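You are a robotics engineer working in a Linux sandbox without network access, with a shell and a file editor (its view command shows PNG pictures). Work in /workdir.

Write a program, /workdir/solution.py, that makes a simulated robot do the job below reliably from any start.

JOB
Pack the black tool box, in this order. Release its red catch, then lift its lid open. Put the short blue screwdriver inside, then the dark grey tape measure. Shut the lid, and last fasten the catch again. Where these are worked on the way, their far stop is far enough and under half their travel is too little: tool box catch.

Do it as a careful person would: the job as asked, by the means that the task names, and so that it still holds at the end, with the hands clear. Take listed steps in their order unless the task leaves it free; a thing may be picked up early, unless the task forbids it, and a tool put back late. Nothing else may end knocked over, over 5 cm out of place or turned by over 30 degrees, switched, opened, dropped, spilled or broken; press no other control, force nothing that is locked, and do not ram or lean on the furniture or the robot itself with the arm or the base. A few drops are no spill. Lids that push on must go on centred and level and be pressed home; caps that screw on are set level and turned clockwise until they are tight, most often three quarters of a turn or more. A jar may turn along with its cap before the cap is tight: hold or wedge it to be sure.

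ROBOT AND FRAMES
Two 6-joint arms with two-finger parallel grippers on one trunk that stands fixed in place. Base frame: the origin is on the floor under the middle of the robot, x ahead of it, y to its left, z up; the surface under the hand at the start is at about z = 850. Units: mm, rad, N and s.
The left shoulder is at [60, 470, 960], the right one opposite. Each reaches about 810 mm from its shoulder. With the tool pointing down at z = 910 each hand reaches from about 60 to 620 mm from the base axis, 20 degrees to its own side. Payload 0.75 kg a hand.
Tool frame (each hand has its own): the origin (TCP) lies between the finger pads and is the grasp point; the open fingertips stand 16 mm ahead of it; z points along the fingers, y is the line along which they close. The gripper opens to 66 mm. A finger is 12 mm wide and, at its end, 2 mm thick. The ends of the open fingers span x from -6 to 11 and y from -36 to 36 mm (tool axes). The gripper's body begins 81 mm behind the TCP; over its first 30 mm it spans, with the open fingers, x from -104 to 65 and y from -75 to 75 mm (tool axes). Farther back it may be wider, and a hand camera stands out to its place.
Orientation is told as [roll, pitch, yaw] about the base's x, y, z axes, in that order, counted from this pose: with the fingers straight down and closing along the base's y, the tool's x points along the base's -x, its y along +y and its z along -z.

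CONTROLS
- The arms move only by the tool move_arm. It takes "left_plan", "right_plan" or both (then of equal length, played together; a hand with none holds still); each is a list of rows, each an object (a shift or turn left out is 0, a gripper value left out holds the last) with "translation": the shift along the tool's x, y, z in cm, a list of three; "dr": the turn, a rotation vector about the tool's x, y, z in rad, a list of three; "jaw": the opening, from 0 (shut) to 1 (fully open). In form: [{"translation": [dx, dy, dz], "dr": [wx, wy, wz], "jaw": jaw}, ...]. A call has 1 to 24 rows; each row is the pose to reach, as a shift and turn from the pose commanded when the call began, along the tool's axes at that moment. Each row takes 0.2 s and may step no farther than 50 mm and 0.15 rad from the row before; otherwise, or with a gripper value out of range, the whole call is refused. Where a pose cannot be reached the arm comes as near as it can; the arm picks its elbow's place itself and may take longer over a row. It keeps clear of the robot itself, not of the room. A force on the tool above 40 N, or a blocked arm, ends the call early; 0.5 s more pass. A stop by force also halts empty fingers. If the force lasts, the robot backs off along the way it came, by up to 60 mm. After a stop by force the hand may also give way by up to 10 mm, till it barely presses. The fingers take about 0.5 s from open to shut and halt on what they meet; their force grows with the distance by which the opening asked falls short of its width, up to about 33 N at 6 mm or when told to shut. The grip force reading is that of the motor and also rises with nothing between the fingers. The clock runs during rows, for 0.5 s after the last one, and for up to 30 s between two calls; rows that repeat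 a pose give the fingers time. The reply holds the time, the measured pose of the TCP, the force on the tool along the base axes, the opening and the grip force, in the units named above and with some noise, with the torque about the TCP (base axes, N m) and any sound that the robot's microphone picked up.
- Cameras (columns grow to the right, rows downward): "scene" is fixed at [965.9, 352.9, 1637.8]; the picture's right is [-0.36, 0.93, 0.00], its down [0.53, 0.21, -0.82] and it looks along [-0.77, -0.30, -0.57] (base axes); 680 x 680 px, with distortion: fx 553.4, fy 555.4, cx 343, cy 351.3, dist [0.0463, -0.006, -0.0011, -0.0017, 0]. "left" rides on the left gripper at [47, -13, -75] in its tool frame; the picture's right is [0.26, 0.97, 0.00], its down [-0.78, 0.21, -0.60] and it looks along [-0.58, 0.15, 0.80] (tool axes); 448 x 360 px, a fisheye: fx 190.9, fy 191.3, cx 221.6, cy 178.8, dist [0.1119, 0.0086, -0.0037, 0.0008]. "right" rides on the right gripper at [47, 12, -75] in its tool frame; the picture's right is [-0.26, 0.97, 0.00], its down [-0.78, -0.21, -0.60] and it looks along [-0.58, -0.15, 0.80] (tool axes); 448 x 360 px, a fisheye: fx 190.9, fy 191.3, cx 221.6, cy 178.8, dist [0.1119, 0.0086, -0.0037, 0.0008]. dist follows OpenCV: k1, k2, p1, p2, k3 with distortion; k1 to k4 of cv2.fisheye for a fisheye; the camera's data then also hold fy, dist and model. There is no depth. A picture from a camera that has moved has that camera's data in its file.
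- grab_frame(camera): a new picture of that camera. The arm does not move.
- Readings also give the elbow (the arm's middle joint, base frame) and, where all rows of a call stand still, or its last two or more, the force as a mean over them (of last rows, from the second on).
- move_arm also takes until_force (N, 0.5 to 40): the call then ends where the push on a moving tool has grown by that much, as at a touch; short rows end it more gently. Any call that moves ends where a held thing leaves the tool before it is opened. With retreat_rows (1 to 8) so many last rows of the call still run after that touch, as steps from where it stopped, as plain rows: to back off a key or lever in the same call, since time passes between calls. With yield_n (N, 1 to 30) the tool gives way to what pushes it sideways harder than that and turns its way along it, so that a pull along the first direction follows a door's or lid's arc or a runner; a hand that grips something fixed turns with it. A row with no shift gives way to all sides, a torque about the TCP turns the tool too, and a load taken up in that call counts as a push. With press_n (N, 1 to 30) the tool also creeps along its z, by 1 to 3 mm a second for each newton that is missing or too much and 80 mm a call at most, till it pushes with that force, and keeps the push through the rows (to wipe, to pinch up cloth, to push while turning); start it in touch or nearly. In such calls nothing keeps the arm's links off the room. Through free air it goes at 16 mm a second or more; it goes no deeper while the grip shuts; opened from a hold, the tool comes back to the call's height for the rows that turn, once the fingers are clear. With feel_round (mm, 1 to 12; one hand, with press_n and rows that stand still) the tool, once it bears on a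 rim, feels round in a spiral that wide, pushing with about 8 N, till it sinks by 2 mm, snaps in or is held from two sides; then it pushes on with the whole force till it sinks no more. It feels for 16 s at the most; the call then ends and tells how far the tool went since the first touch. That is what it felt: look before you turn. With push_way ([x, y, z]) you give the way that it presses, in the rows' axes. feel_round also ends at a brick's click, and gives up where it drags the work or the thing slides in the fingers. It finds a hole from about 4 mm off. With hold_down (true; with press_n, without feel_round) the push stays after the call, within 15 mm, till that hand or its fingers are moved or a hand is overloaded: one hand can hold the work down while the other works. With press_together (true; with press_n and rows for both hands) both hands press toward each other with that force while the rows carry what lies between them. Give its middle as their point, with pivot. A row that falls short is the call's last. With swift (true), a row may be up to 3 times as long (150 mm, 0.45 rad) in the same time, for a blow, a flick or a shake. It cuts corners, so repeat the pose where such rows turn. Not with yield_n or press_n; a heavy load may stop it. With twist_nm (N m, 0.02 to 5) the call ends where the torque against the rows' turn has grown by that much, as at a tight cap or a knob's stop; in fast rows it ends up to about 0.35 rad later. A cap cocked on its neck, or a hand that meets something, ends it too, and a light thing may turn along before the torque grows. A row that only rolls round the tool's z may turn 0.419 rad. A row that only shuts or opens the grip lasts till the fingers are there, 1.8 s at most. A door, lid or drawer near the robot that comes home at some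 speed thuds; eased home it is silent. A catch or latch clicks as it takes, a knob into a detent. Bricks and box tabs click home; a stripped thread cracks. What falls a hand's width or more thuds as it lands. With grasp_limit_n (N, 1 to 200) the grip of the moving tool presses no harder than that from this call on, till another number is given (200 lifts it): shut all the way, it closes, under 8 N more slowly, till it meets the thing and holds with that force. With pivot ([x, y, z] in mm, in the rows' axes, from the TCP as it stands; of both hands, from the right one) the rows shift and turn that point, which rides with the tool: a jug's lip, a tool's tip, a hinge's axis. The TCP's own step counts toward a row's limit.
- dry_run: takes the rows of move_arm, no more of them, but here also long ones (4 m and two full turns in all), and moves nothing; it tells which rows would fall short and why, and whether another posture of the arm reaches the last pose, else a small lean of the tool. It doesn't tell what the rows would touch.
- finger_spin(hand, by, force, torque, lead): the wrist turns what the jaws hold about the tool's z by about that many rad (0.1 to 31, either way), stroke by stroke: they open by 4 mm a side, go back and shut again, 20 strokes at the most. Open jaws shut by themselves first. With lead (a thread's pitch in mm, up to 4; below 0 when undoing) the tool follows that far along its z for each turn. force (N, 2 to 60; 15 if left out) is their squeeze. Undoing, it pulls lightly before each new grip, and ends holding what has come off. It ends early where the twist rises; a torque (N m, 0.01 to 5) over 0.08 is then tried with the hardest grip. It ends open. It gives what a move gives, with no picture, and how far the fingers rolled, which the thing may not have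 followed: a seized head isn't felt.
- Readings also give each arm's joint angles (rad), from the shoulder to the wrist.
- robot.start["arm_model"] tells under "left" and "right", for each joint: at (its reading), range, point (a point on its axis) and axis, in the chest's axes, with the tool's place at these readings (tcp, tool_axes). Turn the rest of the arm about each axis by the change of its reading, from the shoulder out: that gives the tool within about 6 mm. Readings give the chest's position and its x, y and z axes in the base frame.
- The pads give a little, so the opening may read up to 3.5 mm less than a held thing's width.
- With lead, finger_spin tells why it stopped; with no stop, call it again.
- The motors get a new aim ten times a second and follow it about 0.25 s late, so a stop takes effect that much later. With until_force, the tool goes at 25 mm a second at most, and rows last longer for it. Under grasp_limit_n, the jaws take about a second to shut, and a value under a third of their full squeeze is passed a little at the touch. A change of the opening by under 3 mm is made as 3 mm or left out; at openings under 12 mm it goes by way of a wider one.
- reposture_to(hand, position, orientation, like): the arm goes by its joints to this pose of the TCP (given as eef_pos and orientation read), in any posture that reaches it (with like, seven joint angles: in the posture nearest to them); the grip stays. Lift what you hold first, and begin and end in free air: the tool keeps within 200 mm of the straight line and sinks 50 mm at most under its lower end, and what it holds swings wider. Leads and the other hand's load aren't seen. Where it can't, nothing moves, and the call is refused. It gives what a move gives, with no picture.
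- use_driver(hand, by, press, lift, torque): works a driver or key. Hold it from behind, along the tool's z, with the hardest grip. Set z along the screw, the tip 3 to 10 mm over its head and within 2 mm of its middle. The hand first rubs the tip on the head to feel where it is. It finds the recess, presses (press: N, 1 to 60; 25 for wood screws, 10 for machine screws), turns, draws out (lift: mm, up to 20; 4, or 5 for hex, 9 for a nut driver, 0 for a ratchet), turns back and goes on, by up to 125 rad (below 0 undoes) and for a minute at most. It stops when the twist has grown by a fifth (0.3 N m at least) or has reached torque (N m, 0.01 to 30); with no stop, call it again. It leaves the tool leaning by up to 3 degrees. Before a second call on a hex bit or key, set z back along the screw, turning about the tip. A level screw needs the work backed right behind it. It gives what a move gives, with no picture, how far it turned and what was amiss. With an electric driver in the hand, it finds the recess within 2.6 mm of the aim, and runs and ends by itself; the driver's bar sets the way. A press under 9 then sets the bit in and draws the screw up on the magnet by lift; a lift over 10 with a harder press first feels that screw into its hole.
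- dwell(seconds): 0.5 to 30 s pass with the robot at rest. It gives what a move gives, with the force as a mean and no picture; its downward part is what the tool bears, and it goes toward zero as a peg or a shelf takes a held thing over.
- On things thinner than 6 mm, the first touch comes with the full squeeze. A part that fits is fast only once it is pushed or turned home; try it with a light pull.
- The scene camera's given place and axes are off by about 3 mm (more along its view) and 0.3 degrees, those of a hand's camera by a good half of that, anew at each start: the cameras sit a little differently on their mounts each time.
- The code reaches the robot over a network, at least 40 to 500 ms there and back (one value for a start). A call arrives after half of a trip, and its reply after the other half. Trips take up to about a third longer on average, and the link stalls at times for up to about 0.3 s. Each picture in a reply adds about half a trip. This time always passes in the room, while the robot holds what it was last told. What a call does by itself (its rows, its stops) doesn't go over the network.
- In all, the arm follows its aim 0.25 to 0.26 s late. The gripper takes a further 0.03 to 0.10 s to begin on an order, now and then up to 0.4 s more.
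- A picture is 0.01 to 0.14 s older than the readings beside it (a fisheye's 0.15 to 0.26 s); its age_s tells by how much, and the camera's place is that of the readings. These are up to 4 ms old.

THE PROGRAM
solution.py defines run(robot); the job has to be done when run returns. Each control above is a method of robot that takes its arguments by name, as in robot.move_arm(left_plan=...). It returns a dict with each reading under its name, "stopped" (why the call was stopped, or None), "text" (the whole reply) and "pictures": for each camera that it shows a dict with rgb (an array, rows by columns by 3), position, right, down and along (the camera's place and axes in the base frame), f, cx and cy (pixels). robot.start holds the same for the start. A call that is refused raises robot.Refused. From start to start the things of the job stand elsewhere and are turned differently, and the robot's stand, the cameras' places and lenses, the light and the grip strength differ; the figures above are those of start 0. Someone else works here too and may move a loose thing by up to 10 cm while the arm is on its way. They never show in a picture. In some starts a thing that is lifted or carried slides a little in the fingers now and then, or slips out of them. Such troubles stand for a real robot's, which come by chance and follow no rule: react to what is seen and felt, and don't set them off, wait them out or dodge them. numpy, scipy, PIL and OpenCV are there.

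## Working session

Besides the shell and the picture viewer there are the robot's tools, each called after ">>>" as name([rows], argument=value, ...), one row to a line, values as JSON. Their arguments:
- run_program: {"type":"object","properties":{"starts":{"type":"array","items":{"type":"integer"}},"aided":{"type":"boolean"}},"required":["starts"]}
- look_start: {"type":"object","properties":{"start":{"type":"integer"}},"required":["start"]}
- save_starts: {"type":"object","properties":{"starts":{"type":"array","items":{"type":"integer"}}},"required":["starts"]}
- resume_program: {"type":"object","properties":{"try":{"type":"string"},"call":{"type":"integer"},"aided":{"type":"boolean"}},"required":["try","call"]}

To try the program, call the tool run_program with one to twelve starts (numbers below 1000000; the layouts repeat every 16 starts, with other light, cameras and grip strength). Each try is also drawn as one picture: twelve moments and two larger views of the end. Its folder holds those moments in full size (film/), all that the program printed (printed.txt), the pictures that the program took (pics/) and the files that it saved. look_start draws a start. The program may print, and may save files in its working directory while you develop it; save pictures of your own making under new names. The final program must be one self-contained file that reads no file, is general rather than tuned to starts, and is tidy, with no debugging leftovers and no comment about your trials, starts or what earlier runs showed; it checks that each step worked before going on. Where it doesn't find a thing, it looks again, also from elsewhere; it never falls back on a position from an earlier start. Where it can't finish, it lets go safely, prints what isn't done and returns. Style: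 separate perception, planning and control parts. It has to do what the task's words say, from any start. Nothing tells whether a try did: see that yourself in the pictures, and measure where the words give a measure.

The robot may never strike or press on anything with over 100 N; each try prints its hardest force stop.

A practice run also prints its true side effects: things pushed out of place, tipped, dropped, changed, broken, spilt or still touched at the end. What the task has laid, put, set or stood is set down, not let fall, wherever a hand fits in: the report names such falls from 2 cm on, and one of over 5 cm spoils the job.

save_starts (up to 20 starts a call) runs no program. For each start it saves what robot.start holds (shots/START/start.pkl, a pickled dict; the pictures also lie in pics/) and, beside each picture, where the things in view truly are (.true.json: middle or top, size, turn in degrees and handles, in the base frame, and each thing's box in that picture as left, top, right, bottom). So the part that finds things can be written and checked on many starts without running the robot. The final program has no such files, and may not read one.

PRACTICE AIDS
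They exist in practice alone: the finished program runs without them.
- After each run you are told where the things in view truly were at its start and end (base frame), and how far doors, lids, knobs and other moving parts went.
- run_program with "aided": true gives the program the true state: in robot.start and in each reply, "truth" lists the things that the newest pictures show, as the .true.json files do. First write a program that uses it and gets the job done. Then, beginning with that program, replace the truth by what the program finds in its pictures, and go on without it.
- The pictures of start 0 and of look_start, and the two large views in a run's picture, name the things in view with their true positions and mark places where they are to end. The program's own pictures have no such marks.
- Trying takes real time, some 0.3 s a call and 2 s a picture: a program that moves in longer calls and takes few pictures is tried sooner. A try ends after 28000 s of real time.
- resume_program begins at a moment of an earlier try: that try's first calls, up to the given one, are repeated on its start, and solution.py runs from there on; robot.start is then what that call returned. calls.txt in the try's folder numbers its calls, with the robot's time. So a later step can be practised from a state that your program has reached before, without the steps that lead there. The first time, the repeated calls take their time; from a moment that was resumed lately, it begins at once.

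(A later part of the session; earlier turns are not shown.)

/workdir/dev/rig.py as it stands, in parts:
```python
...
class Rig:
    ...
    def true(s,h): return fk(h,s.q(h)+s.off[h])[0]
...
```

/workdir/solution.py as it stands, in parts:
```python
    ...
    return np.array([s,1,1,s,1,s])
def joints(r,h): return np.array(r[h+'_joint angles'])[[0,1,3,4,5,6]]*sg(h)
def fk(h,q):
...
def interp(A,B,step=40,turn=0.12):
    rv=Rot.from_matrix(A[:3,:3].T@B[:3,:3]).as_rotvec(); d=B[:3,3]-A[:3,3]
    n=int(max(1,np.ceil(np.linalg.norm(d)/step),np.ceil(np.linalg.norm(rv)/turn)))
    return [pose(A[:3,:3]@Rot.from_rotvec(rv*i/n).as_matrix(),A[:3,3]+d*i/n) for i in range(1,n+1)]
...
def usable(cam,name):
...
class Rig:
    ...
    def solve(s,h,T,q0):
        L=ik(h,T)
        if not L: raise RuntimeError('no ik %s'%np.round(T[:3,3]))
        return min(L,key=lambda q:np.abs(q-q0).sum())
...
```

View /workdir/tmp/a.png

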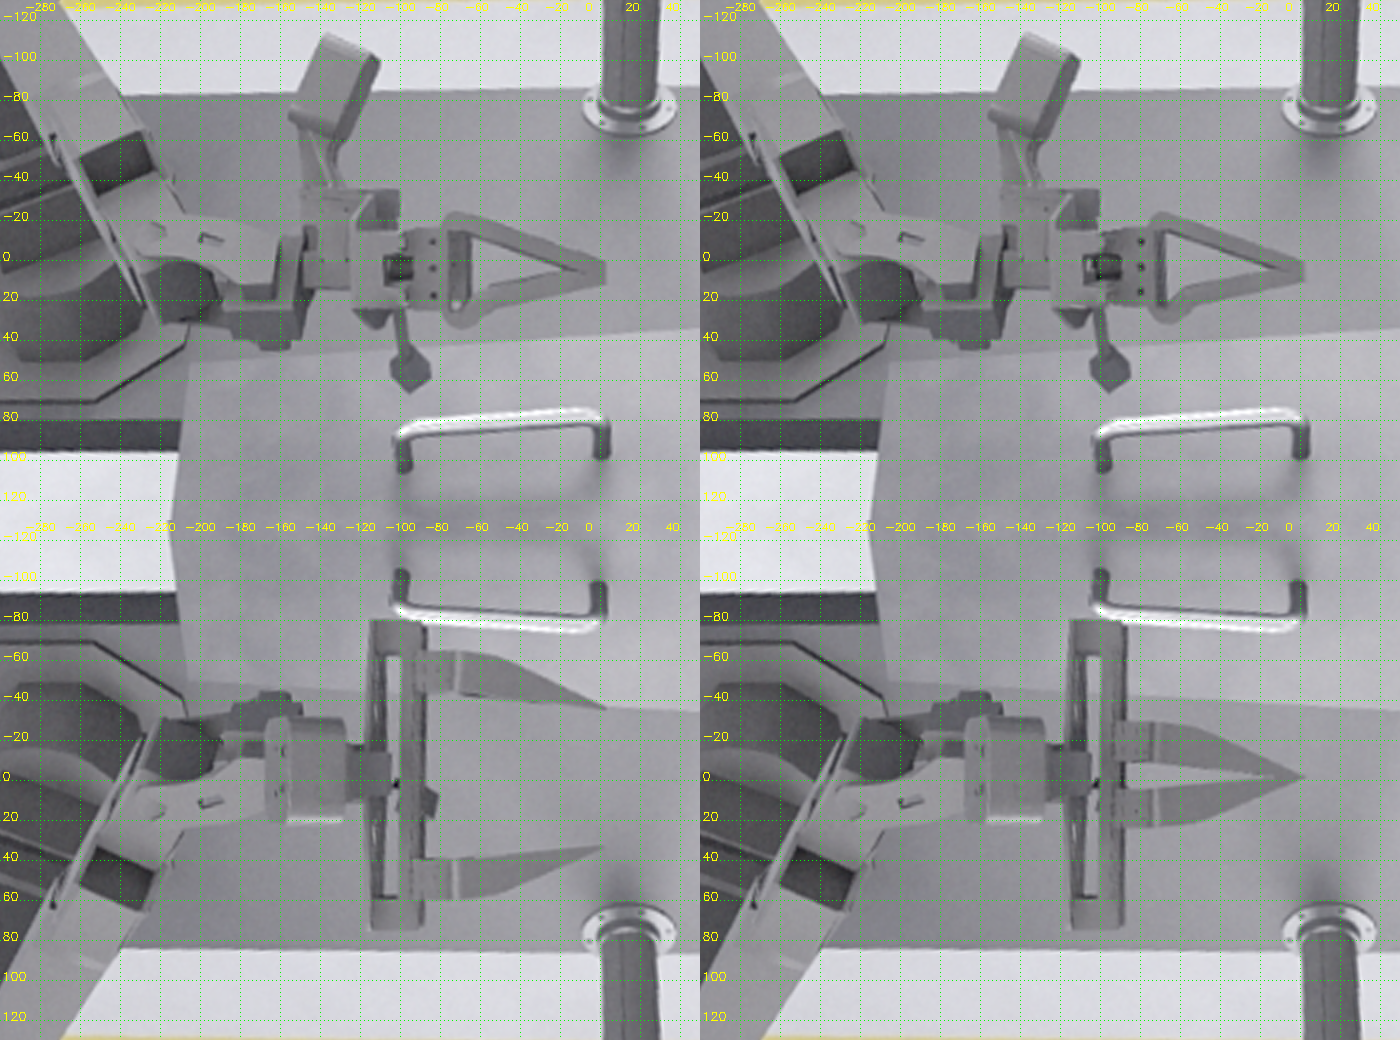

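```bash
cd /workdir/dev; cat > p1_geometry.py <<'EOF'
"""Pack the tool box: release the catch, open the lid, stow the screwdriver and the
tape measure, shut the lid and fasten the catch.

Parts: geometry, perception, planning, control, and the job that ties them together.
Lengths are in mm, angles in rad, and a pose is a 4 x 4 matrix.
"""
from collections import namedtuple

import cv2
import numpy as np
from scipy import ndimage
from scipy.spatial.transform import Rotation

rad = np.radians
X, Y, Z = np.eye(3)
HANDS = ("left", "right")


class Trouble(Exception):
    """A step could not be done or could not be confirmed."""


# ======================================================================================
# Geometry
# ======================================================================================

def unit(v):
    return np.asarray(v, float) / np.linalg.norm(v, axis=-1, keepdims=True)


def turn(axis, angle):
    """Rotation matrix about a unit axis; an array of angles gives a stack of them."""
    k = np.cross(np.eye(3), axis)
    angle = np.asarray(angle, float)[..., None, None]
    return np.eye(3) + np.sin(angle) * k + (1 - np.cos(angle)) * (k @ k)


def pose(axes=np.eye(3), origin=(0, 0, 0)):
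    T = np.zeros(np.shape(axes)[:-2] + (4, 4))
    T[..., :3, :3], T[..., :3, 3], T[..., 3, 3] = axes, origin, 1
    return T


def shift(*by):
    return pose(origin=np.ravel(by))


def inverse(T):
    return np.linalg.inv(T)


def place(T, points):
    return np.asarray(points, float) @ T[:3, :3].T + T[:3, 3]


def about(axis, point, angle):
    R = turn(axis, angle)
    return pose(R, point - R @ point)


def aimed(z, x):
    """Axes with z as given and x as near to the given direction as it can be."""
    z = unit(z)
    x = unit(x - z * np.dot(x, z))
    return np.stack([x, np.cross(z, x), z], 1)


def rotvec(R):
    return Rotation.from_matrix(R).as_rotvec()


def apart(A, B):
    """Distance and angle between two poses."""
    return np.linalg.norm(A[:3, 3] - B[:3, 3]), np.linalg.norm(rotvec(A[:3, :3].T @ B[:3, :3]))


def line(A, B, step=10.0):
    """Poses along the straight way from A (left out) to B."""
    spin, way = rotvec(A[:3, :3].T @ B[:3, :3]), B[:3, 3] - A[:3, 3]
    n = int(max(np.linalg.norm(way) / step, np.linalg.norm(spin) / 0.05)) + 1
    return [pose(A[:3, :3] @ Rotation.from_rotvec(spin * t).as_matrix(), A[:3, 3] + way * t)
            for t in np.arange(1, n + 1) / n]


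class Block:
    """A cuboid between two corners, in some frame."""

    def __init__(self, low, high, frame=np.eye(4)):
        low, high = np.minimum(low, high), np.maximum(low, high)
        self.frame, self.half = frame @ shift((low + high) / 2), (high - low) / 2

    def local(self, points):
        return (points - self.frame[:3, 3]) @ self.frame[:3, :3]

    def corners(self):
        return place(self.frame, (np.indices((2, 2, 2)).reshape(3, -1).T * 2 - 1) * self.half)

    def distance(self, points):
        d = np.abs(self.local(points)) - self.half
        return np.linalg.norm(np.maximum(d, 0), axis=-1) + np.minimum(d.max(-1), 0)

    def hides(self, eye, points):
        """Whether the sight line from the eye to each point passes through the block."""
        start = self.local(eye)
        way = self.local(points) - start + 1e-9
        a, b = (-(self.half - 0.3) - start) / way, (self.half - 0.3 - start) / way
        enter, leave = np.minimum(a, b).max(-1), np.maximum(a, b).min(-1)
        return (enter < leave) & (enter < 1) & (leave > 0)


# The tool box, in its own frame: origin under its middle, x out through the front, z up.
BENCH_Z = 850.0
BOX_HALF_DEPTH, BOX_HALF_LENGTH, BOX_RIM, BOX_TOP, BOX_WALL = 100.0, 200.0, 120.0, 148.0, 3.0
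LID_HINGE, LID_STOP = np.array([-104.0, 0, 119]), rad(105)
HANDLE_Z, HANDLE_HALF_LENGTH, HANDLE_RADIUS = 184.0, 60.0, 6.0
CATCH_PIVOT, CATCH_STOP = np.array([100.0, 0, 89]), rad(70)
TAB_LOW, TAB_HIGH = np.array([112.0, -19, 106]), np.array([135.5, -13, 132])


def lid_turn(angle):
    return about(-Y, LID_HINGE, angle)


def catch_turn(angle):
    return about(X, CATCH_PIVOT, angle)


def box_walls(frame=np.eye(4)):
    d, l, w = BOX_HALF_DEPTH, BOX_HALF_LENGTH, BOX_WALL
    return ([Block([s * d, -l, 0], [s * (d - w), l, BOX_RIM], frame) for s in (1, -1)]
            + [Block([-d, s * l, 0], [d, s * (l - w), BOX_RIM], frame) for s in (1, -1)])


def box_block(bottom, top, frame=np.eye(4)):
    return Block([-BOX_HALF_DEPTH, -BOX_HALF_LENGTH, bottom], [BOX_HALF_DEPTH, BOX_HALF_LENGTH, top], frame)


class Kinematics:
    """One arm: pan, shoulder, elbow, forearm roll, wrist pitch and wrist roll.

    Pan and both rolls count counter-clockwise for either arm.
    """

    MOVING = [0, 1, 3, 4, 5, 6]

    def __init__(self, hand, start):
        model = start["arm_model"][hand]
        chest = pose(np.transpose(start["chest axes"]), start["chest position"])
        point, axis = np.array(model["point"]), np.array(model["axis"])
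        self.hand = hand
        self.shoulder = place(chest, point[1])
        upper, fore = point[3] - point[1], point[5] - point[3]
        self.lengths = np.linalg.norm([upper, fore, model["tcp"] - point[5]], axis=1)
        self.signs = np.sign([axis[0, 2], 1, 1, axis[4] @ fore, 1, axis[6] @ np.array(model["tool_axes"])[2]])
        self.crank = np.arctan2(upper @ np.cross(axis[1], Z), upper[2]) - model["at"][1]
        limits = np.sort(np.array(model["range"])[self.MOVING] * self.signs[:, None], 1)
        self.low, self.high = limits.T

    def read(self, reply):
        return np.array(reply[self.hand + "_joint angles"])[self.MOVING] * self.signs

    def links(self, q):
        """Elbow, wrist and tool pose for one posture or a stack of them."""
        q = np.asarray(q)
        pan = turn(Z, q[..., 0])
        elbow = self.shoulder + (pan @ turn(Y, q[..., 1] + self.crank))[..., 2] * self.lengths[0]
        fore = pan @ turn(Y, q[..., 1] + q[..., 2])
        wrist = elbow + fore[..., 2] * self.lengths[1]
        axes = fore @ turn(Z, q[..., 3]) @ turn(Y, q[..., 4]) @ turn(Z, q[..., 5])
        return elbow, wrist, pose(axes, wrist + axes[..., 2] * self.lengths[2])

    def tool(self, q):
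        return self.links(q)[2]

    def posture(self, T):
        """Joint angles for tool poses, elbow up and wrist bent forward; NaN out of reach."""
        upper, fore, hand = self.lengths
        w = T[..., :3, 3] - hand * T[..., :3, 2] - self.shoulder
        d = np.linalg.norm(w, axis=-1)
        d = np.where(d < upper + fore - 0.1, d, np.nan)
        pan, lean = np.arctan2(w[..., 1], w[..., 0]), np.arctan2(np.hypot(w[..., 0], w[..., 1]), w[..., 2])
        first = lean - np.arccos((upper ** 2 + d ** 2 - fore ** 2) / (2 * upper * d)) - self.crank
        second = lean + np.arccos((fore ** 2 + d ** 2 - upper ** 2) / (2 * fore * d))
        M = np.swapaxes(turn(Z, pan) @ turn(Y, second), -1, -2) @ T[..., :3, :3]
        return np.stack([pan, first, second - first, np.arctan2(M[..., 1, 2], M[..., 0, 2]),
                         np.arccos(np.clip(M[..., 2, 2], -1, 1)), np.arctan2(M[..., 2, 1], -M[..., 2, 0])], -1)


EOF
cat > p2a_camera.py <<'EOF'
# ======================================================================================
# Perception: pictures
# ======================================================================================

def finger_outline(gap, side):
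    """Corners of one finger's hull in the tool frame."""
    rings = [(16, -3, 9, 0, 2.5), (-15, -12, 18, 0, 15), (-45, -21, 27, 3, 27), (-60, -25, 31, 4, 28),
             (-80, -20, 26, 4, 28)]
    return np.array([[x, side * (gap / 2 + y), z] for z, x0, x1, y0, y1 in rings
                     for x in (x0, x1) for y in (y0, y1)], float)


class View:
    """A picture with its lens, its nominal place, and the arm's state when it was taken."""

    def __init__(self, name, picture, tool=None, q=None, gap=None):
        self.name, self.lens, self.q = name, picture, q
        self.frame = pose(np.stack([picture[k] for k in ("right", "down", "along")], 1), picture["position"])
        self.rgb = np.asarray(picture["rgb"], np.float32)
        height, width = self.rgb.shape[:2]
        self.usable = np.zeros((height, width), np.uint8)
        self.usable[2:-2, 2:-2] = 1
        self.mount = None if tool is None else inverse(tool) @ self.frame
        if tool is not None:
            self._mask_hand(gap)
        self._slopes = {}

    def _mask_hand(self, gap):
        """Leaves out the fingers, the gripper's body and the fisheye's dark corners."""
        rows, cols = np.indices(self.usable.shape)
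        rays = self.rays(np.stack([cols, rows], -1))
        hidden = (rays[..., 2] < np.cos(rad(59))) | (rays @ self.mount[2, :3] < 0.17)
        hidden = hidden.astype(np.uint8)
        for side in (1, -1):
            corners = finger_outline(gap, side)
            for ring in range(0, len(corners) - 4, 4):
                hull = self.project(place(inverse(self.mount), corners[ring:ring + 8]))
                cv2.fillConvexPoly(hidden, cv2.convexHull(np.round(hull).astype(np.int32)), 1)
        self.usable[cv2.dilate(hidden, np.ones((9, 9), np.uint8)) > 0] = 0

    def project(self, points):
        """Pixels of points given in the camera's frame."""
        x, y, z = np.moveaxis(points, -1, 0)
        k = self.lens["dist"]
        if self.lens["model"] == "fisheye":
            r = np.hypot(x, y) + 1e-9
            t = np.minimum(np.arctan2(r, z), 1.7)
            scale = t * np.polyval([k[3], k[2], k[1], k[0], 1], t * t) / r
            a, b = x * scale, y * scale
        else:
            x, y = x / np.maximum(z, 1), y / np.maximum(z, 1)
            r2 = np.minimum(x * x + y * y, 2)
            scale = np.polyval([k[4], k[1], k[0], 1], r2)
            a = x * scale + 2 * k[2] * x * y + k[3] * (r2 + 2 * x * x)
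            b = y * scale + k[2] * (r2 + 2 * y * y) + 2 * k[3] * x * y
        return np.stack([self.lens["f"] * a + self.lens["cx"], self.lens["fy"] * b + self.lens["cy"]], -1)

    def rays(self, pixels):
        """Unit directions of pixels in the camera's frame."""
        focal, k = np.array([self.lens["f"], self.lens["fy"]]), self.lens["dist"]
        flat = (np.asarray(pixels, float) - [self.lens["cx"], self.lens["cy"]]) / focal
        if self.lens["model"] == "fisheye":
            r = np.linalg.norm(flat, axis=-1, keepdims=True) + 1e-9
            table = np.linspace(0, 1.7, 400)
            t = np.interp(r, table * np.polyval([k[3], k[2], k[1], k[0], 1], table ** 2), table)
            return np.concatenate([flat * np.sin(t) / r, np.cos(t)], -1)
        ray = np.concatenate([flat, np.ones(flat.shape[:-1] + (1,))], -1)
        for _ in range(6):
            ray[..., :2] += (pixels - self.project(ray)) / focal
        return unit(ray)

    def channel(self, kind):
        """Log brightness or redness, both nearly free of exposure."""
        r, g, b = np.moveaxis(self.rgb, -1, 0)
        if kind == "red":
            return np.clip((r - np.maximum(g, 0.9 * b)) / (r + 40), 0, 0.3) * 3
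        return np.log((r + g + b) / 3 + 20)

    def slopes(self, kind):
        if kind not in self._slopes:
            image = self.channel(kind)
            self._slopes[kind] = [ndimage.gaussian_filter(image, 1.0, order=o) * self.usable for o in ((0, 1), (1, 0))]
        return self._slopes[kind]


def sample(image, pixels):
    return ndimage.map_coordinates(image, [pixels[..., 1], pixels[..., 0]], order=1, cval=0, output=float)


EOF
cat > p2b_world.py <<'EOF'
# ======================================================================================
# Perception: where the box is, and where the hands truly are
# ======================================================================================

BODY, LID, CATCH = range(3)
Marks = namedtuple("Marks", "point along outward part")


def block_edges(block, eye, part, outline_only=False):
    """Points on the edges of a block that face the eye; outward is set on its outline."""
    marks, axes = [], block.frame[:3, :3].T
    for a in range(3):
        b, c = (a + 1) % 3, (a + 2) % 3
        for first, second in [(s * axes[b], t * axes[c]) for s in (1, -1) for t in (1, -1)]:
            middle = block.frame[:3, 3] + first * block.half[b] + second * block.half[c]
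            facing = [(eye - middle) @ normal > 0 for normal in (first, second)]
            if not any(facing) or (outline_only and all(facing)):
                continue
            steps = np.arange(-block.half[a] + 2, block.half[a] - 1, 2.0)
            outward = 0 * first if all(facing) else first + second
            marks += [(middle + axes[a] * s, axes[a], outward, part) for s in steps]
    return marks


def rod_edges(start, end, radius, eye, part):
    along = unit(np.subtract(end, start))
    side = unit(np.cross(along, eye - start))
    return [(start + along * s + side * radius * k, along, 0 * side, part)
            for k in (1, -1) for s in np.arange(0, np.linalg.norm(np.subtract(end, start)), 2.0)]


def part_frames(lid, catch):
    return np.stack([np.eye(4), lid_turn(lid), catch_turn(catch)])


def box_marks(eye, lid, catch, with_tab=True):
    """The box's edges that can be seen from the eye, each in the frame of its own part."""
    frames = part_frames(lid, catch)
    lid_eye, catch_eye = (place(inverse(frames[part]), eye) for part in (LID, CATCH))
    if lid < rad(2):
        solids = [box_block(0, BOX_TOP)]
        marks = block_edges(solids[0], eye, BODY)
    else:
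        solids = [box_block(0, BOX_RIM), box_block(BOX_RIM, BOX_TOP, frames[LID])]
        marks = block_edges(solids[0], eye, BODY) + block_edges(box_block(BOX_RIM, BOX_TOP), lid_eye, LID)
    end, bend = HANDLE_HALF_LENGTH, 14
    marks += rod_edges(np.array([0, bend - end, HANDLE_Z]), [0, end - bend, HANDLE_Z], HANDLE_RADIUS, lid_eye, LID)
    for y in (end, -end):
        marks += rod_edges(np.array([0, y, BOX_TOP + 3]), [0, y, HANDLE_Z - bend], HANDLE_RADIUS, lid_eye, LID)
    if with_tab:
        marks += block_edges(Block(TAB_LOW, TAB_HIGH), catch_eye, CATCH, outline_only=True)
    marks = Marks(*map(np.array, zip(*marks)))
    points = carried(frames, marks.part, marks.point)
    return pick(marks, ~np.any([solid.hides(eye, points) for solid in solids], 0))


def pick(marks, which):
    return Marks(*(field[which] for field in marks))


def carried(frames, part, points):
    return np.einsum("nij,nj->ni", frames[part, :3, :3], points) + frames[part, :3, 3]


def edge_candidates(view, pixels, normal, darker_inside, red, reach, count=8):
    """For each mark, the strongest picture edges across it: their offsets and weights."""
    offsets = np.arange(-reach, reach + 0.25, 0.5)
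    probe = pixels[:, None] + offsets[:, None] * normal[:, None]
    gx, gy = (sample(g, probe) for g in view.slopes("grey"))
    if red.any():
        gx[red], gy[red] = (-sample(g, probe[red]) for g in view.slopes("red"))
    signed = gx * normal[:, :1] + gy * normal[:, 1:]
    across, along = np.abs(signed), np.abs(gx * normal[:, 1:] - gy * normal[:, :1])
    before, after = np.roll(across, 1, 1), np.roll(across, -1, 1)
    peak = (across > before) & (across >= after) & (across > 0.012)
    peak[:, [0, -1]] = False
    weight = peak * across / (across + 0.03) * np.clip(1 - (2 * along / (across + 1e-6)) ** 2, 0, 1)
    weight *= np.where(darker_inside[:, None] & (signed < 0), np.where(red, 0, 0.6)[:, None], 1)
    exact = offsets + 0.25 * (after - before) / np.maximum(2 * across - after - before, 1e-9)
    best = np.argsort(-weight, 1)[:, :count]
    return np.take_along_axis(exact, best, 1), np.take_along_axis(weight, best, 1)


def best_alignment(slope, offset, weight, worth, prior, reach, tries, spread):
    """The step, in units of the prior's deviation, that lays most marks on picture edges.

    slope gives each mark's motion in pixels per unit step. Many random steps are scored,
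    and the best are refined under a tolerance that narrows.
    """
    grid, rows = np.arange(-reach, reach + 0.25, 0.5), np.arange(len(slope))
    rng, size = np.random.default_rng(0), slope.shape[1]
    steps = np.vstack([np.zeros((1, size)), rng.normal(size=(tries, size)) * spread])

    def cells(steps):
        return np.clip(np.round((steps @ slope.T + reach) * 2).astype(int), 0, len(grid) - 1)

    for tolerance, keep in ((5, 200), (3, 100), (2, 40), (1.2, 10), (1, 1)) if tries else ((1.2, 1),):
        tolerance = min(tolerance, reach / 4 + 0.3)
        pull = weight[:, :, None] * np.exp(-0.5 * ((offset[:, :, None] - grid) / tolerance) ** 2)
        target, pull = np.take_along_axis(offset, pull.argmax(1), 1), pull.max(1)
        pull[:, [0, -1]] = 0
        score = pull[rows, cells(steps)] @ worth - 0.5 * ((steps + prior) ** 2).sum(1)
        steps = steps[np.argsort(-score)[:keep]]
        for _ in range(4):
            at = cells(steps)
            w = pull[rows, at] * worth / tolerance ** 2
            information = (slope.T * w[:, None, :]) @ slope + np.eye(size)
            steps = np.linalg.solve(information, ((w * target[rows, at]) @ slope - prior)[..., None])[..., 0]
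    return steps[0], information[0], pull[rows, cells(steps)][0]


Fit = namedtuple("Fit", "state spread share score surprise")


class World:
    """A Kalman estimate of the box's pose, its lid and catch angles, the offsets between each
    arm's joint readings and its true joint angles, and the error of each camera's mount."""

    BOX, LID_ANGLE, CATCH_ANGLE = slice(0, 4), 4, 5
    OFFSETS = {"left": slice(6, 12), "right": slice(12, 18)}
    MOUNTS = {"left": slice(18, 24), "right": slice(24, 30), "scene": slice(30, 36)}

    def __init__(self, kinematics):
        self.kinematics = kinematics
        self.state, self.spread = np.zeros(36), np.zeros((36, 36))
        self.assume(self.BOX, [0, 0, BENCH_Z, 0], [1, 1, 1, 1])
        self.assume(self.LID_ANGLE, 0, 1e-4)
        self.assume(self.CATCH_ANGLE, 0, rad(1))
        self.assume(self.MOUNTS["scene"], 0, [4, 4, 6] + [rad(0.35)] * 3)
        for hand in HANDS:
            self.assume(self.MOUNTS[hand], 0, [1, 1, 1.5] + [rad(0.2)] * 3)
            self.spread[self.OFFSETS[hand], self.OFFSETS[hand]] = self._offset_prior(kinematics[hand])

    @staticmethod
    def _offset_prior(kinematics):
        """Joint offsets may turn the hand by degrees, but shift a hanging tool only a little."""
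        q = rad([0, 0, 90, 0, 90, 0])
        slope = (kinematics.tool(q + 1e-4 * np.eye(6))[:, :3, 3] - kinematics.tool(q)[:3, 3]).T / 1e-4
        return inverse(np.diag(rad([2, 1.5, 1.5, 5, 3, 3]) ** -2.0) + slope.T @ slope / 8.0 ** 2)

    def assume(self, where, value, deviation):
        """Sets part of the state afresh."""
        index = np.atleast_1d(np.arange(len(self.state))[where])
        self.state[index] = value
        self.spread[index, :] = self.spread[:, index] = 0
        self.spread[index, index] = np.square(deviation)

    def loosen(self, where, deviation):
        index = np.atleast_1d(np.arange(len(self.state))[where])
        self.spread[index, index] += np.square(deviation)

    def box(self, state=None):
        x, y, z, yaw = (self.state if state is None else state)[self.BOX]
        return pose(turn(Z, yaw), [x, y, z])

    @property
    def lid(self):
        return self.state[self.LID_ANGLE]

    @property
    def catch(self):
        return self.state[self.CATCH_ANGLE]

    def offsets(self, hand):
        return self.state[self.OFFSETS[hand]]

    def camera(self, view, state=None):
        """The true pose of a view's camera."""
        state = self.state if state is None else state
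        error = state[self.MOUNTS[view.name]]
        frame = view.frame
        if view.name in HANDS:
            frame = self.kinematics[view.name].tool(view.q + state[self.OFFSETS[view.name]]) @ view.mount
        return frame @ pose(Rotation.from_rotvec(error[3:]).as_matrix(), error[:3])

    def box_to_camera(self, view, state=None):
        return inverse(self.camera(view, state)) @ self.box(state)

    def _pixels(self, view, state, part, points):
        frames = self.box_to_camera(view, state) @ part_frames(state[self.LID_ANGLE], state[self.CATCH_ANGLE])
        return view.project(carried(frames, part, points))

    def _measure(self, view, state, reach, with_tab):
        """The marks in one view, evenly spaced in the picture, and the edges found across them."""
        eye = inverse(self.box_to_camera(view, state))[:3, 3]
        marks = box_marks(eye, state[self.LID_ANGLE], state[self.CATCH_ANGLE], with_tab)
        pixels, ahead, outside = (self._pixels(view, state, marks.part, marks.point + step)
                                  for step in (0, marks.along, marks.outward))
        stride = 2 * np.linalg.norm(ahead - pixels, axis=1)
        keep = np.diff(np.floor(np.cumsum(stride) / 4), prepend=0) > 0
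        near = cv2.dilate(view.usable, np.ones((reach, reach), np.uint8)) if reach > 20 else view.usable
        keep &= sample(near, pixels) > 0.99
        marks, pixels = pick(marks, keep), pixels[keep]
        normal = unit((ahead[keep] - pixels)[:, ::-1] * [1, -1])
        side = ((outside[keep] - pixels) * normal).sum(1)
        normal[side < 0] *= -1
        return marks, pixels, normal, edge_candidates(view, pixels, normal, side != 0, marks.part == CATCH, reach)

    def fit(self, views, with_tab=True, tries=4000):
        """Aligns the box's model with the edges in the views; None if too little of it shows."""
        used = np.zeros(len(self.state), bool)
        used[:6] = True
        for view in views:
            used[self.MOUNTS[view.name]] = True
            if view.name in HANDS:
                used[self.OFFSETS[view.name]] = True
        root = np.linalg.cholesky(self.spread[np.ix_(used, used)])
        basis = np.linalg.solve(root, self.spread[used]).T
        total = np.zeros(used.sum())
        for reach, count, spread in ((44, tries, 1.0), (12, tries // 4, 0.25), (5, 0, 0), (4, 0, 0)):
            state, found = self.state + basis @ total, []
            for view in views:
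                marks, pixels, normal, (offset, weight) = self._measure(view, state, reach, with_tab)
                slope = [((self._pixels(view, state + 0.01 * b, marks.part, marks.point) - pixels) * normal).sum(1)
                         for b in basis.T]
                found.append((100 * np.transpose(slope), offset, weight, np.where(marks.part == CATCH, 1.5, 0.5)))
            slope, offset, weight, worth = map(np.concatenate, zip(*found))
            if len(slope) < 30:
                return None
            step, information, hit = best_alignment(slope, offset, weight, worth, total, reach, count, spread)
            total = total + step
        spread = self.spread - basis @ (np.eye(len(total)) - inverse(information)) @ basis.T
        return Fit(self.state + basis @ total, spread, np.mean(hit > 0.15), hit @ worth, np.linalg.norm(total))

    def accept(self, fit):
        self.state, self.spread = fit.state.copy(), fit.spread.copy()


EOF
cat > devutil.py <<'EOF'
import pickle, time, glob, json, sys
np.set_printoptions(suppress=True,linewidth=200)
deg=np.degrees
def truth_box(truth):
    t={x['name']:x for x in truth}
    c=np.array(t['tool box catch']['pivot']);l=np.array(t['tool box lid']['pivot'])
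    u=c-l;u[2]=0;u/=np.linalg.norm(u);o=(c+l)/2+2*u
    return np.array([o[0],o[1],850,np.arctan2(u[1],u[0])])
def thing(truth,n):
    for x in truth or []:
        if x['name']==n: return x
    return {}
def read_tool(r,h): return pose(Rotation.from_euler('xyz',r[h+'_orientation']).as_matrix()@np.diag([-1.,1,-1]), r[h+'_eef_pos'])
def gam(v,s=1):
    im=(255*(v.rgb/255.)**0.7).astype(np.uint8)
    return im if s==1 else cv2.resize(im,None,fx=s,fy=s,interpolation=cv2.INTER_CUBIC)
def drawfit(w,v,state=None,s=1):
    state=w.state if state is None else state
    im=gam(v,s); m,p,n,(o,wt)=w._measure(v,state,4,True)
    hit=(wt*np.exp(-.5*o**2)).max(1) if len(p) else []
    for a,h in zip(p,hit): cv2.circle(im,tuple(np.round((a+.5)*s-.5).astype(int)),1,(0,255,0) if h>.15 else (255,0,0),-1)
    return im
def sheet(ims,n,name='/workdir/tmp/a.png'):
    H=max(i.shape[0] for i in ims);W=max(i.shape[1] for i in ims)
    ims=[np.pad(i,((0,H-i.shape[0]),(0,W-i.shape[1]),(0,0))) for i in ims]
    while len(ims)%n: ims.append(np.zeros_like(ims[0]))
    cv2.imwrite(name,np.vstack([np.hstack(ims[i:i+n]) for i in range(0,len(ims),n)])[...,::-1])
EOF
cat > build.sh <<'EOF'
#!/bin/bash
cd /workdir/dev
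cat p[0-9]*.py > core.py
cat core.py devutil.py > S.py
if [ -n "$1" ]; then cat S.py "$@" | grep -v '^from S import' > ../solution.py; fi
EOF
chmod +x build.sh; ./build.sh; cat > t.py <<'EOF'
from S import *
st,log=pickle.load(open(glob.glob('../runs/006*/log.pkl')[0],'rb'))
K={h:Kinematics(h,st) for h in HANDS}
for h in HANDS: k=K[h];print(k.lengths,k.signs,k.crank,k.shoulder,apart(k.tool(k.read(st)),read_tool(st,h)),k.posture(k.tool(k.read(st)))-k.read(st))
ims=[]
for e in [e for e in log if e[0]=='pic' and e[2]=='fing']+[('pic','left',0,st,st)]:
    h=e[1];v=View(h,e[3]['pictures'][h],read_tool(e[4],h),K[h].read(e[4]),e[4][h+'_finger_gap'])
    im=gam(v); cv2.drawContours(im,cv2.findContours(v.usable,cv2.RETR_LIST,cv2.CHAIN_APPROX_NONE)[0],-1,(0,255,0),1); ims.append(im)
sheet(ims,3)
EOF
python3 t.py
```

```text
[305.82096069 300.00734991 199.70573352] [-1.  1.  1. -1.  1. -1.] 0.19597247356746977 [ 60.094 469.988 960.   ] (np.float64(0.5081188137607897), np.float64(0.003129830924366455)) [ 0. -0.  0.  0. -0.  0.]
[305.86305759 299.97869924 199.70943894] [1. 1. 1. 1. 1. 1.] 0.1959937380456014 [  59.906 -470.012  960.   ] (np.float64(0.2670417543761207), np.float64(0.0010267944632424606)) [ 0.  0. -0. -0.  0.  0.]
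```

View /workdir/tmp/a.png

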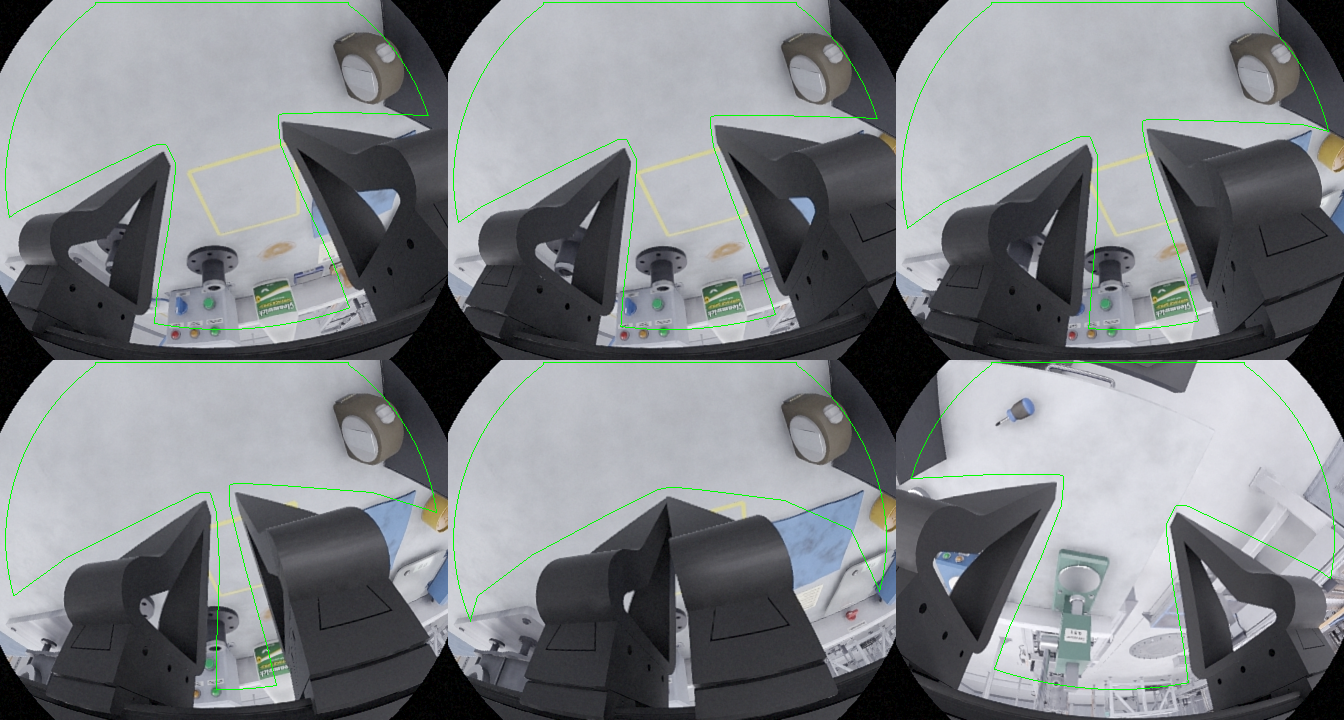

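```bash
cd /workdir/dev; sed -i 's/np.cos(rad(59))/np.cos(rad(61.5))/' p2a_camera.py; python3 - <<'EOF'
s=open('p2b_world.py').read()
s=s.replace('''    def accept(self, fit):
        self.state, self.spread = fit.state.copy(), fit.spread.copy()
''','''    def accept(self, fit):
        self.state, self.spread = fit.state.copy(), fit.spread.copy()

    def agreement(self, view, state, tolerance=3.0, with_tab=False):
        """How many of the model's marks lie near a picture edge, and how many are in view."""
        offset, weight = self._measure(view, state, int(2 * tolerance + 1), with_tab)[3]
        return (weight * np.exp(-0.5 * (offset / tolerance) ** 2)).max(1, initial=0).sum(), len(weight)

    def on_level(self, view, pixels, z):
        """Where the sight lines of pixels meet the level plane at height z."""
        camera = self.camera(view)
        rays = view.rays(pixels) @ camera[:3, :3].T
        return camera[:3, 3] + rays * (z - camera[2, 3]) / np.minimum(rays[..., 2:], -1e-6)

    def find_box(self, view):
        """Searches a view for the box with its lid shut: every red spot is tried as the
        catch's tab, with the box turned every way about it."""
        labels, count = ndimage.label((ndimage.gaussian_filter(view.channel("red"), 0.7) > 0.5) & (view.usable > 0))
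        tab = place(catch_turn(self.catch), (TAB_LOW + TAB_HIGH) / 2)
        guesses = []
        for label in range(1, count + 1):
            pixels = np.argwhere(labels == label)[:, ::-1]
            spot = self.on_level(view, pixels.mean(0), BENCH_Z + tab[2])
            area = len(pixels) * (np.linalg.norm(spot - view.frame[:3, 3]) / view.lens["f"]) ** 2
            r, g, b = view.rgb[labels == label].mean(0)
            if not (40 < area < 1500 and 0 < spot[0] < 750 and abs(spot[1]) < 450 and g - b < 0.4 * (r - g)):
                continue
            for yaw in rad(np.arange(-180, 180, 3.0)):
                state = self.state.copy()
                state[self.BOX] = [*(spot - turn(Z, yaw) @ tab)[:2], BENCH_Z, yaw]
                guesses.append((self.agreement(view, state, 4.0)[0], state[self.BOX]))
        before, fits = Fit(self.state.copy(), self.spread.copy(), 0, 0, 0), []
        for _, guess in sorted(guesses, key=lambda g: -g[0])[:6]:
            self.assume(self.BOX, guess, [10, 10, 1, rad(3)])
            fits.append(self.fit([view], tries=1000))
            self.accept(before)
        return max(filter(None, fits), key=lambda fit: fit.score, default=None)
''')
open('p2b_world.py','w').write(s)
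EOF
./build.sh; cat > t.py <<'EOF'
from S import *
ims=[]
for s in range(16):
    st=pickle.load(open(f'../shots/{s}/start.pkl','rb')); tb=truth_box(json.load(open(f'../shots/{s}/pics/000_scene.true.json'))['things'])
    K={h:Kinematics(h,st) for h in HANDS}; w=World(K); v=View('scene',st['pictures']['scene']); t0=time.time()
    f=w.find_box(v)
    if f is None: print(s,None); continue
    e=f.state[:4]-tb; e[3]=(deg(e[3])+180)%360-180
    print(s,np.round(e,1),np.round(np.sqrt(np.diag(f.spread)[:4])*[1,1,1,57],1),round(f.share,2),round(f.score),round(f.surprise,1),round(time.time()-t0,1))
for run in ('003_start3','003_start12','004_start3'):
    st,log=pickle.load(open(f'../runs/{run}/log.pkl','rb')); tb=truth_box(st['truth'])
    K={h:Kinematics(h,st) for h in HANDS}; w=World(K); w.accept(w.find_box(View('scene',st['pictures']['scene'])))
    for e in log:
        if e[0]=='pic' and e[1]!='scene':
            h=e[1];v=View(h,e[3]['pictures'][h],read_tool(e[4],h),K[h].read(e[4]),e[4][h+'_finger_gap']); t0=time.time()
            w.loosen(w.OFFSETS[h],rad(.25)); f=w.fit([v])
            if f is None: print(None); continue
            T0=inverse(w.box())@K[h].tool(v.q+w.offsets(h))
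            w.accept(f); T1=inverse(w.box())@K[h].tool(v.q+w.offsets(h)); er=f.state[:4]-tb; er[3]=(deg(er[3])+180)%360-180
            print(h[0],np.round((T1-T0)[:3,3]),np.round(deg(w.offsets(h)),1),np.round(er,1),round(f.share,2),round(f.score),round(f.surprise,1),round(time.time()-t0,1))
EOF
python3 t.py
```

```text
0 [-2.2 -5.5 -0.3  0.3] [5.4 5.2 1.  0.4] 0.96 114 1.6 2.1
1 [-3.3 -6.9 -0.2  0.1] [5.  5.2 1.  0.4] 0.71 120 1.3 3.1
2 [ 1.8 -0.1  0.  -0.1] [5.5 4.6 1.  0.3] 0.92 117 2.8 1.9
3 [-4.8 -8.3 -0.2 -0.4] [5.4 5.1 1.  0.3] 0.77 116 2.1 1.9
4 [-1.3  8.6  0.   0.2] [5.2 5.9 1.  0.4] 0.81 115 1.2 2.0
5 [10.5 -2.5 -0.   0.4] [6.3 5.4 1.  0.3] 0.72 94 2.7 2.1
6 [-4.2 -9.4 -0.4 -0.5] [5.1 5.3 1.  0.3] 0.96 158 4.1 2.2
7 [-9.5 -0.4 -0.1 -0. ] [6.2 5.1 1.  0.3] 0.97 118 1.8 1.9
8 [-6.3 -6.  -0.1  0.2] [6.4 6.5 1.  0.4] 0.83 98 2.0 1.7
9 [-0.3 -5.7  0.3  0.1] [5.  4.7 1.  0.3] 0.94 129 2.2 2.6
10 [ 1.3  2.3 -0.2  0.2] [4.9 5.3 1.  0.3] 0.94 156 2.0 2.4
11 [ 8.5  4.7  0.  -0. ] [4.5 5.6 1.  0.4] 0.93 133 2.6 2.1
12 [ 2.5 -2.1  0.   0.3] [4.9 5.4 1.  0.4] 0.99 112 1.4 2.9
13 [-2.4  5.1 -0.2 -0.4] [5.  5.4 1.  0.4] 0.95 98 3.6 2.1
14 [ -7.8 -11.2  -0.   -0.4] [7.  6.3 1.  0.3] 0.71 77 2.9 2.0
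15 [-1.1 -4.7 -0.1  0.1] [7.3 6.  1.  0.3] 0.71 68 0.7 2.0
l [3. 8. 3.] [ 1.4 -0.3 -0.1 -4.9 -0.3 -1.7] [-3.6 -6.3 -0.2 -0.4] 0.96 50 1.8 0.3
l [-5.  1. -0.] [ 2.1  0.3 -0.7 -5.3 -0.  -0.9] [-4.5 -3.6 -0.3 -0.4] 0.86 59 1.8 0.2
l [9. 1. 2.] [ 0.4  0.4 -1.2 -4.7  0.  -2.4] [-4.7 -9.5 -0.5 -0.4] 0.93 91 4.1 0.2
l [ 1.  1. -2.] [ 0.4  0.5 -1.1 -4.5  0.  -2.1] [-3.4 -8.5 -0.6 -0.4] 0.94 104 1.4 0.3
l [-0.  1.  1.] [ 0.6  0.6 -1.4 -4.1 -0.1 -2.3] [-1.3 -8.9 -0.2 -0.4] 0.93 104 2.7 0.2
l [-2. -0. -1.] [ 0.7  0.9 -1.4 -4.3 -0.2 -2.3] [-1.4 -9.3 -0.4 -0.4] 0.69 29 1.1 0.1
l [ 1. -1.  1.] [ 0.8  0.7 -1.3 -4.4 -0.2 -2.5] [-1.  -9.3 -0.5 -0.4] 0.84 44 1.1 0.2
l [-0.  1. -1.] [ 0.7  0.9 -1.4 -4.4 -0.3 -2.5] [-1.4 -9.4 -0.5 -0.4] 0.9 48 0.9 0.1
l [ 1.  0. -1.] [ 0.6  0.8 -1.3 -4.  -0.3 -2.4] [-1.2 -9.6 -0.5 -0.4] 0.64 20 1.5 0.1
l [ 1.  2. -2.] [ 0.5  1.  -1.2 -4.3 -0.5 -2.2] [-0.9 -9.5 -0.3 -0.4] 0.85 42 1.4 0.2
r [-2. 13.  0.] [ 2.6  0.1  0.2 -8.2  1.8 -2.2] [-0.3 -8.7 -0.3 -0.4] 0.92 40 2.9 0.2
r [-3.  1. -2.] [ 2.1  0.5  0.1 -7.6  2.4 -2.9] [-1.9 -9.4 -0.2 -0.5] 0.92 62 1.8 0.2
r [ 3. -1. -1.] [ 2.4  0.7  0.  -7.5  1.9 -2.1] [-1.2 -7.7 -0.  -0.4] 0.92 85 2.9 0.3
r [-1. -0. -0.] [ 2.3  0.9 -0.2 -7.8  2.  -2.5] [ 0.3 -7.4  0.  -0.3] 0.93 121 1.7 0.3
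r [-2.  1. -2.] [ 2.1  0.9  0.2 -7.8  1.9 -2.4] [-0.6 -7.9  0.  -0.4] 0.91 99 1.4 0.2
r [0. 1. 4.] [ 2.   0.5  0.2 -7.6  1.3 -3.1] [ 0.9 -7.4  0.3 -0.2] 0.87 49 2.4 0.2
r [-0.  1. -1.] [ 1.9  0.6  0.3 -7.5  1.4 -3. ] [ 1.  -7.4  0.3 -0.2] 0.94 47 0.6 0.2
r [ 1. -2.  1.] [ 2.1  0.5  0.2 -7.5  1.3 -2.8] [ 0.7 -7.6  0.3 -0.2] 0.85 34 1.0 0.1
r [-1. -1.  2.] [ 2.2  0.7 -0.3 -7.4  1.5 -3. ] [ 0.6 -7.7  0.5 -0.2] 0.87 45 1.5 0.2
r [-1.  2. -0.] [ 2.   0.7 -0.3 -7.6  1.7 -2.8] [ 0.5 -7.9  0.5 -0.2] 0.77 39 1.3 0.2
l [ 6. -4. -0.] [-1.2  0.1 -0.   3.5 -1.1 -2. ] [1.2 0.1 0.  0.2] 0.85 44 1.5 0.1
l [ 4. -1. -0.] [-0.5  0.1  0.1  2.9 -1.2 -1.5] [ 0.3  2.2 -0.1  0.1] 0.9 51 1.4 0.2
l [-8. -1. -1.] [-1.4  0.5 -0.2  3.8 -1.1 -1.6] [ 2.1  0.7 -0.2  0.1] 0.86 86 3.7 0.2
l [ 0. -0.  0.] [-1.4  0.8 -0.5  4.1 -1.2 -1.9] [ 2.4 -0.3 -0.1  0.1] 0.93 77 1.7 0.2
l [2. 0. 0.] [-1.3  0.8 -0.6  4.  -1.1 -2. ] [ 1.9 -0.3 -0.2  0.2] 0.69 29 1.0 0.2
l [-1.  0.  1.] [-1.3  0.6 -0.5  4.  -0.8 -2.1] [ 1.6  0.4 -0.3  0.1] 0.8 33 1.1 0.2
l [ 0. -1. -2.] [-1.4  0.8 -0.4  4.1 -1.  -2.3] [ 1.1  0.7 -0.3  0.2] 0.86 44 0.9 0.1
l [-0. -0. -1.] [-1.4  0.8 -0.4  4.3 -1.2 -2.1] [ 1.7  1.2 -0.2  0.1] 0.81 37 1.2 0.1
l [-1.  0.  0.] [-1.4  0.5 -0.2  4.1 -1.3 -1.9] [ 2.   1.3 -0.2  0.1] 0.88 49 1.2 0.1
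r [-1.  5.  5.] [-1.3 -0.6 -0.3  3.8 -0.6 -0.1] [ 2.   1.1 -0.3  0.1] 0.92 51 1.4 0.1
r [ 3. -0.  1.] [-1.7 -0.  -1.1  4.2  0.2 -0.3] [ 0.9  0.5 -0.4 -0. ] 0.96 59 1.5 0.1
r [-4.  1. -1.] [-0.9 -0.4 -0.7  3.8 -0.4  0.3] [ 1.8  2.  -0.2  0. ] 0.97 87 2.8 0.2
r [-1. -1.  0.] [-0.8 -0.4 -0.8  4.  -0.1  0.5] [ 1.1  2.5 -0.1 -0.1] 0.95 92 1.8 0.2
r [-2. -0. -2.] [-0.5 -0.8 -0.   3.8 -0.8  0.6] [ 1.1  2.7  0.  -0.1] 0.95 80 3.2 0.2
r [ 4. -3. -4.] [-1.  -0.5  0.3  3.7 -1.4  0.4] [ 1.7  3.1 -0.3 -0. ] 0.9 47 2.2 0.2
r [ 0. -0. -0.] [-1.1 -0.4  0.4  4.  -1.4  0.3] [ 1.8  3.2 -0.2 -0. ] 0.95 48 1.0 0.1
r [ 0. -0. -0.] [-1.1 -0.4  0.4  3.9 -1.4  0.3] [ 1.9  3.2 -0.2 -0. ] 0.97 54 0.4 0.1
r [ 0. -0. -1.] [-1.1 -0.4  0.5  3.8 -1.5  0.3] [ 1.8  3.2 -0.2 -0. ] 0.75 26 0.6 0.1
r [-1.  1. -1.] [-1.1 -0.3  0.7  4.1 -1.5 -0. ] [ 2.   3.2 -0.3 -0. ] 0.92 48 1.2 0.2
l [ 4. 12.  2.] [ 1.1 -0.2 -0.  -4.7 -0.4 -1.8] [-3.1 -5.4 -0.2 -0.3] 0.86 43 1.9 0.1
l [ 3. -0.  1.] [ 0.6 -0.4  0.  -4.4 -0.6 -2.1] [-2.2 -6.6 -0.1 -0.3] 0.84 76 1.4 0.2
l [-0.  2.  3.] [ 0.7  0.  -0.9 -4.5  0.1 -2. ] [-1.1 -6.4 -0.2 -0.4] 0.92 101 1.9 0.2
l [ 1.  1. -1.] [ 0.5  0.4 -1.3 -4.4  0.1 -2.2] [-0.5 -7.5 -0.1 -0.4] 0.95 84 1.2 0.2
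l [0. 0. 0.] [ 0.5  0.4 -1.3 -4.4  0.2 -2.2] [-0.4 -7.4 -0.1 -0.4] 0.91 87 0.6 0.2
l [ 3. -1. -3.] [ 0.4  0.2 -0.8 -4.7 -0.3 -2.7] [-0.6 -6.6 -0.4 -0.4] 0.91 76 3.0 0.2
l [-1. -0.  0.] [ 0.4  0.5 -1.1 -4.4  0.  -2.6] [-0.  -7.2 -0.5 -0.4] 0.92 80 2.0 0.2
l [-3. -3.  1.] [ 0.9  0.6 -1.3 -4.3 -0.2 -2.4] [ 0.8 -7.8 -0.3 -0.4] 0.91 46 1.6 0.2
l [1. 1. 0.] [ 0.7  0.5 -1.3 -4.2 -0.4 -2.3] [ 1.2 -8.2 -0.2 -0.4] 0.77 46 1.2 0.2
l [ 0.  0. -0.] [ 0.6  0.6 -1.5 -3.9 -0.5 -2.3] [ 1.8 -9.1 -0.2 -0.4] 0.8 34 1.2 0.1
```

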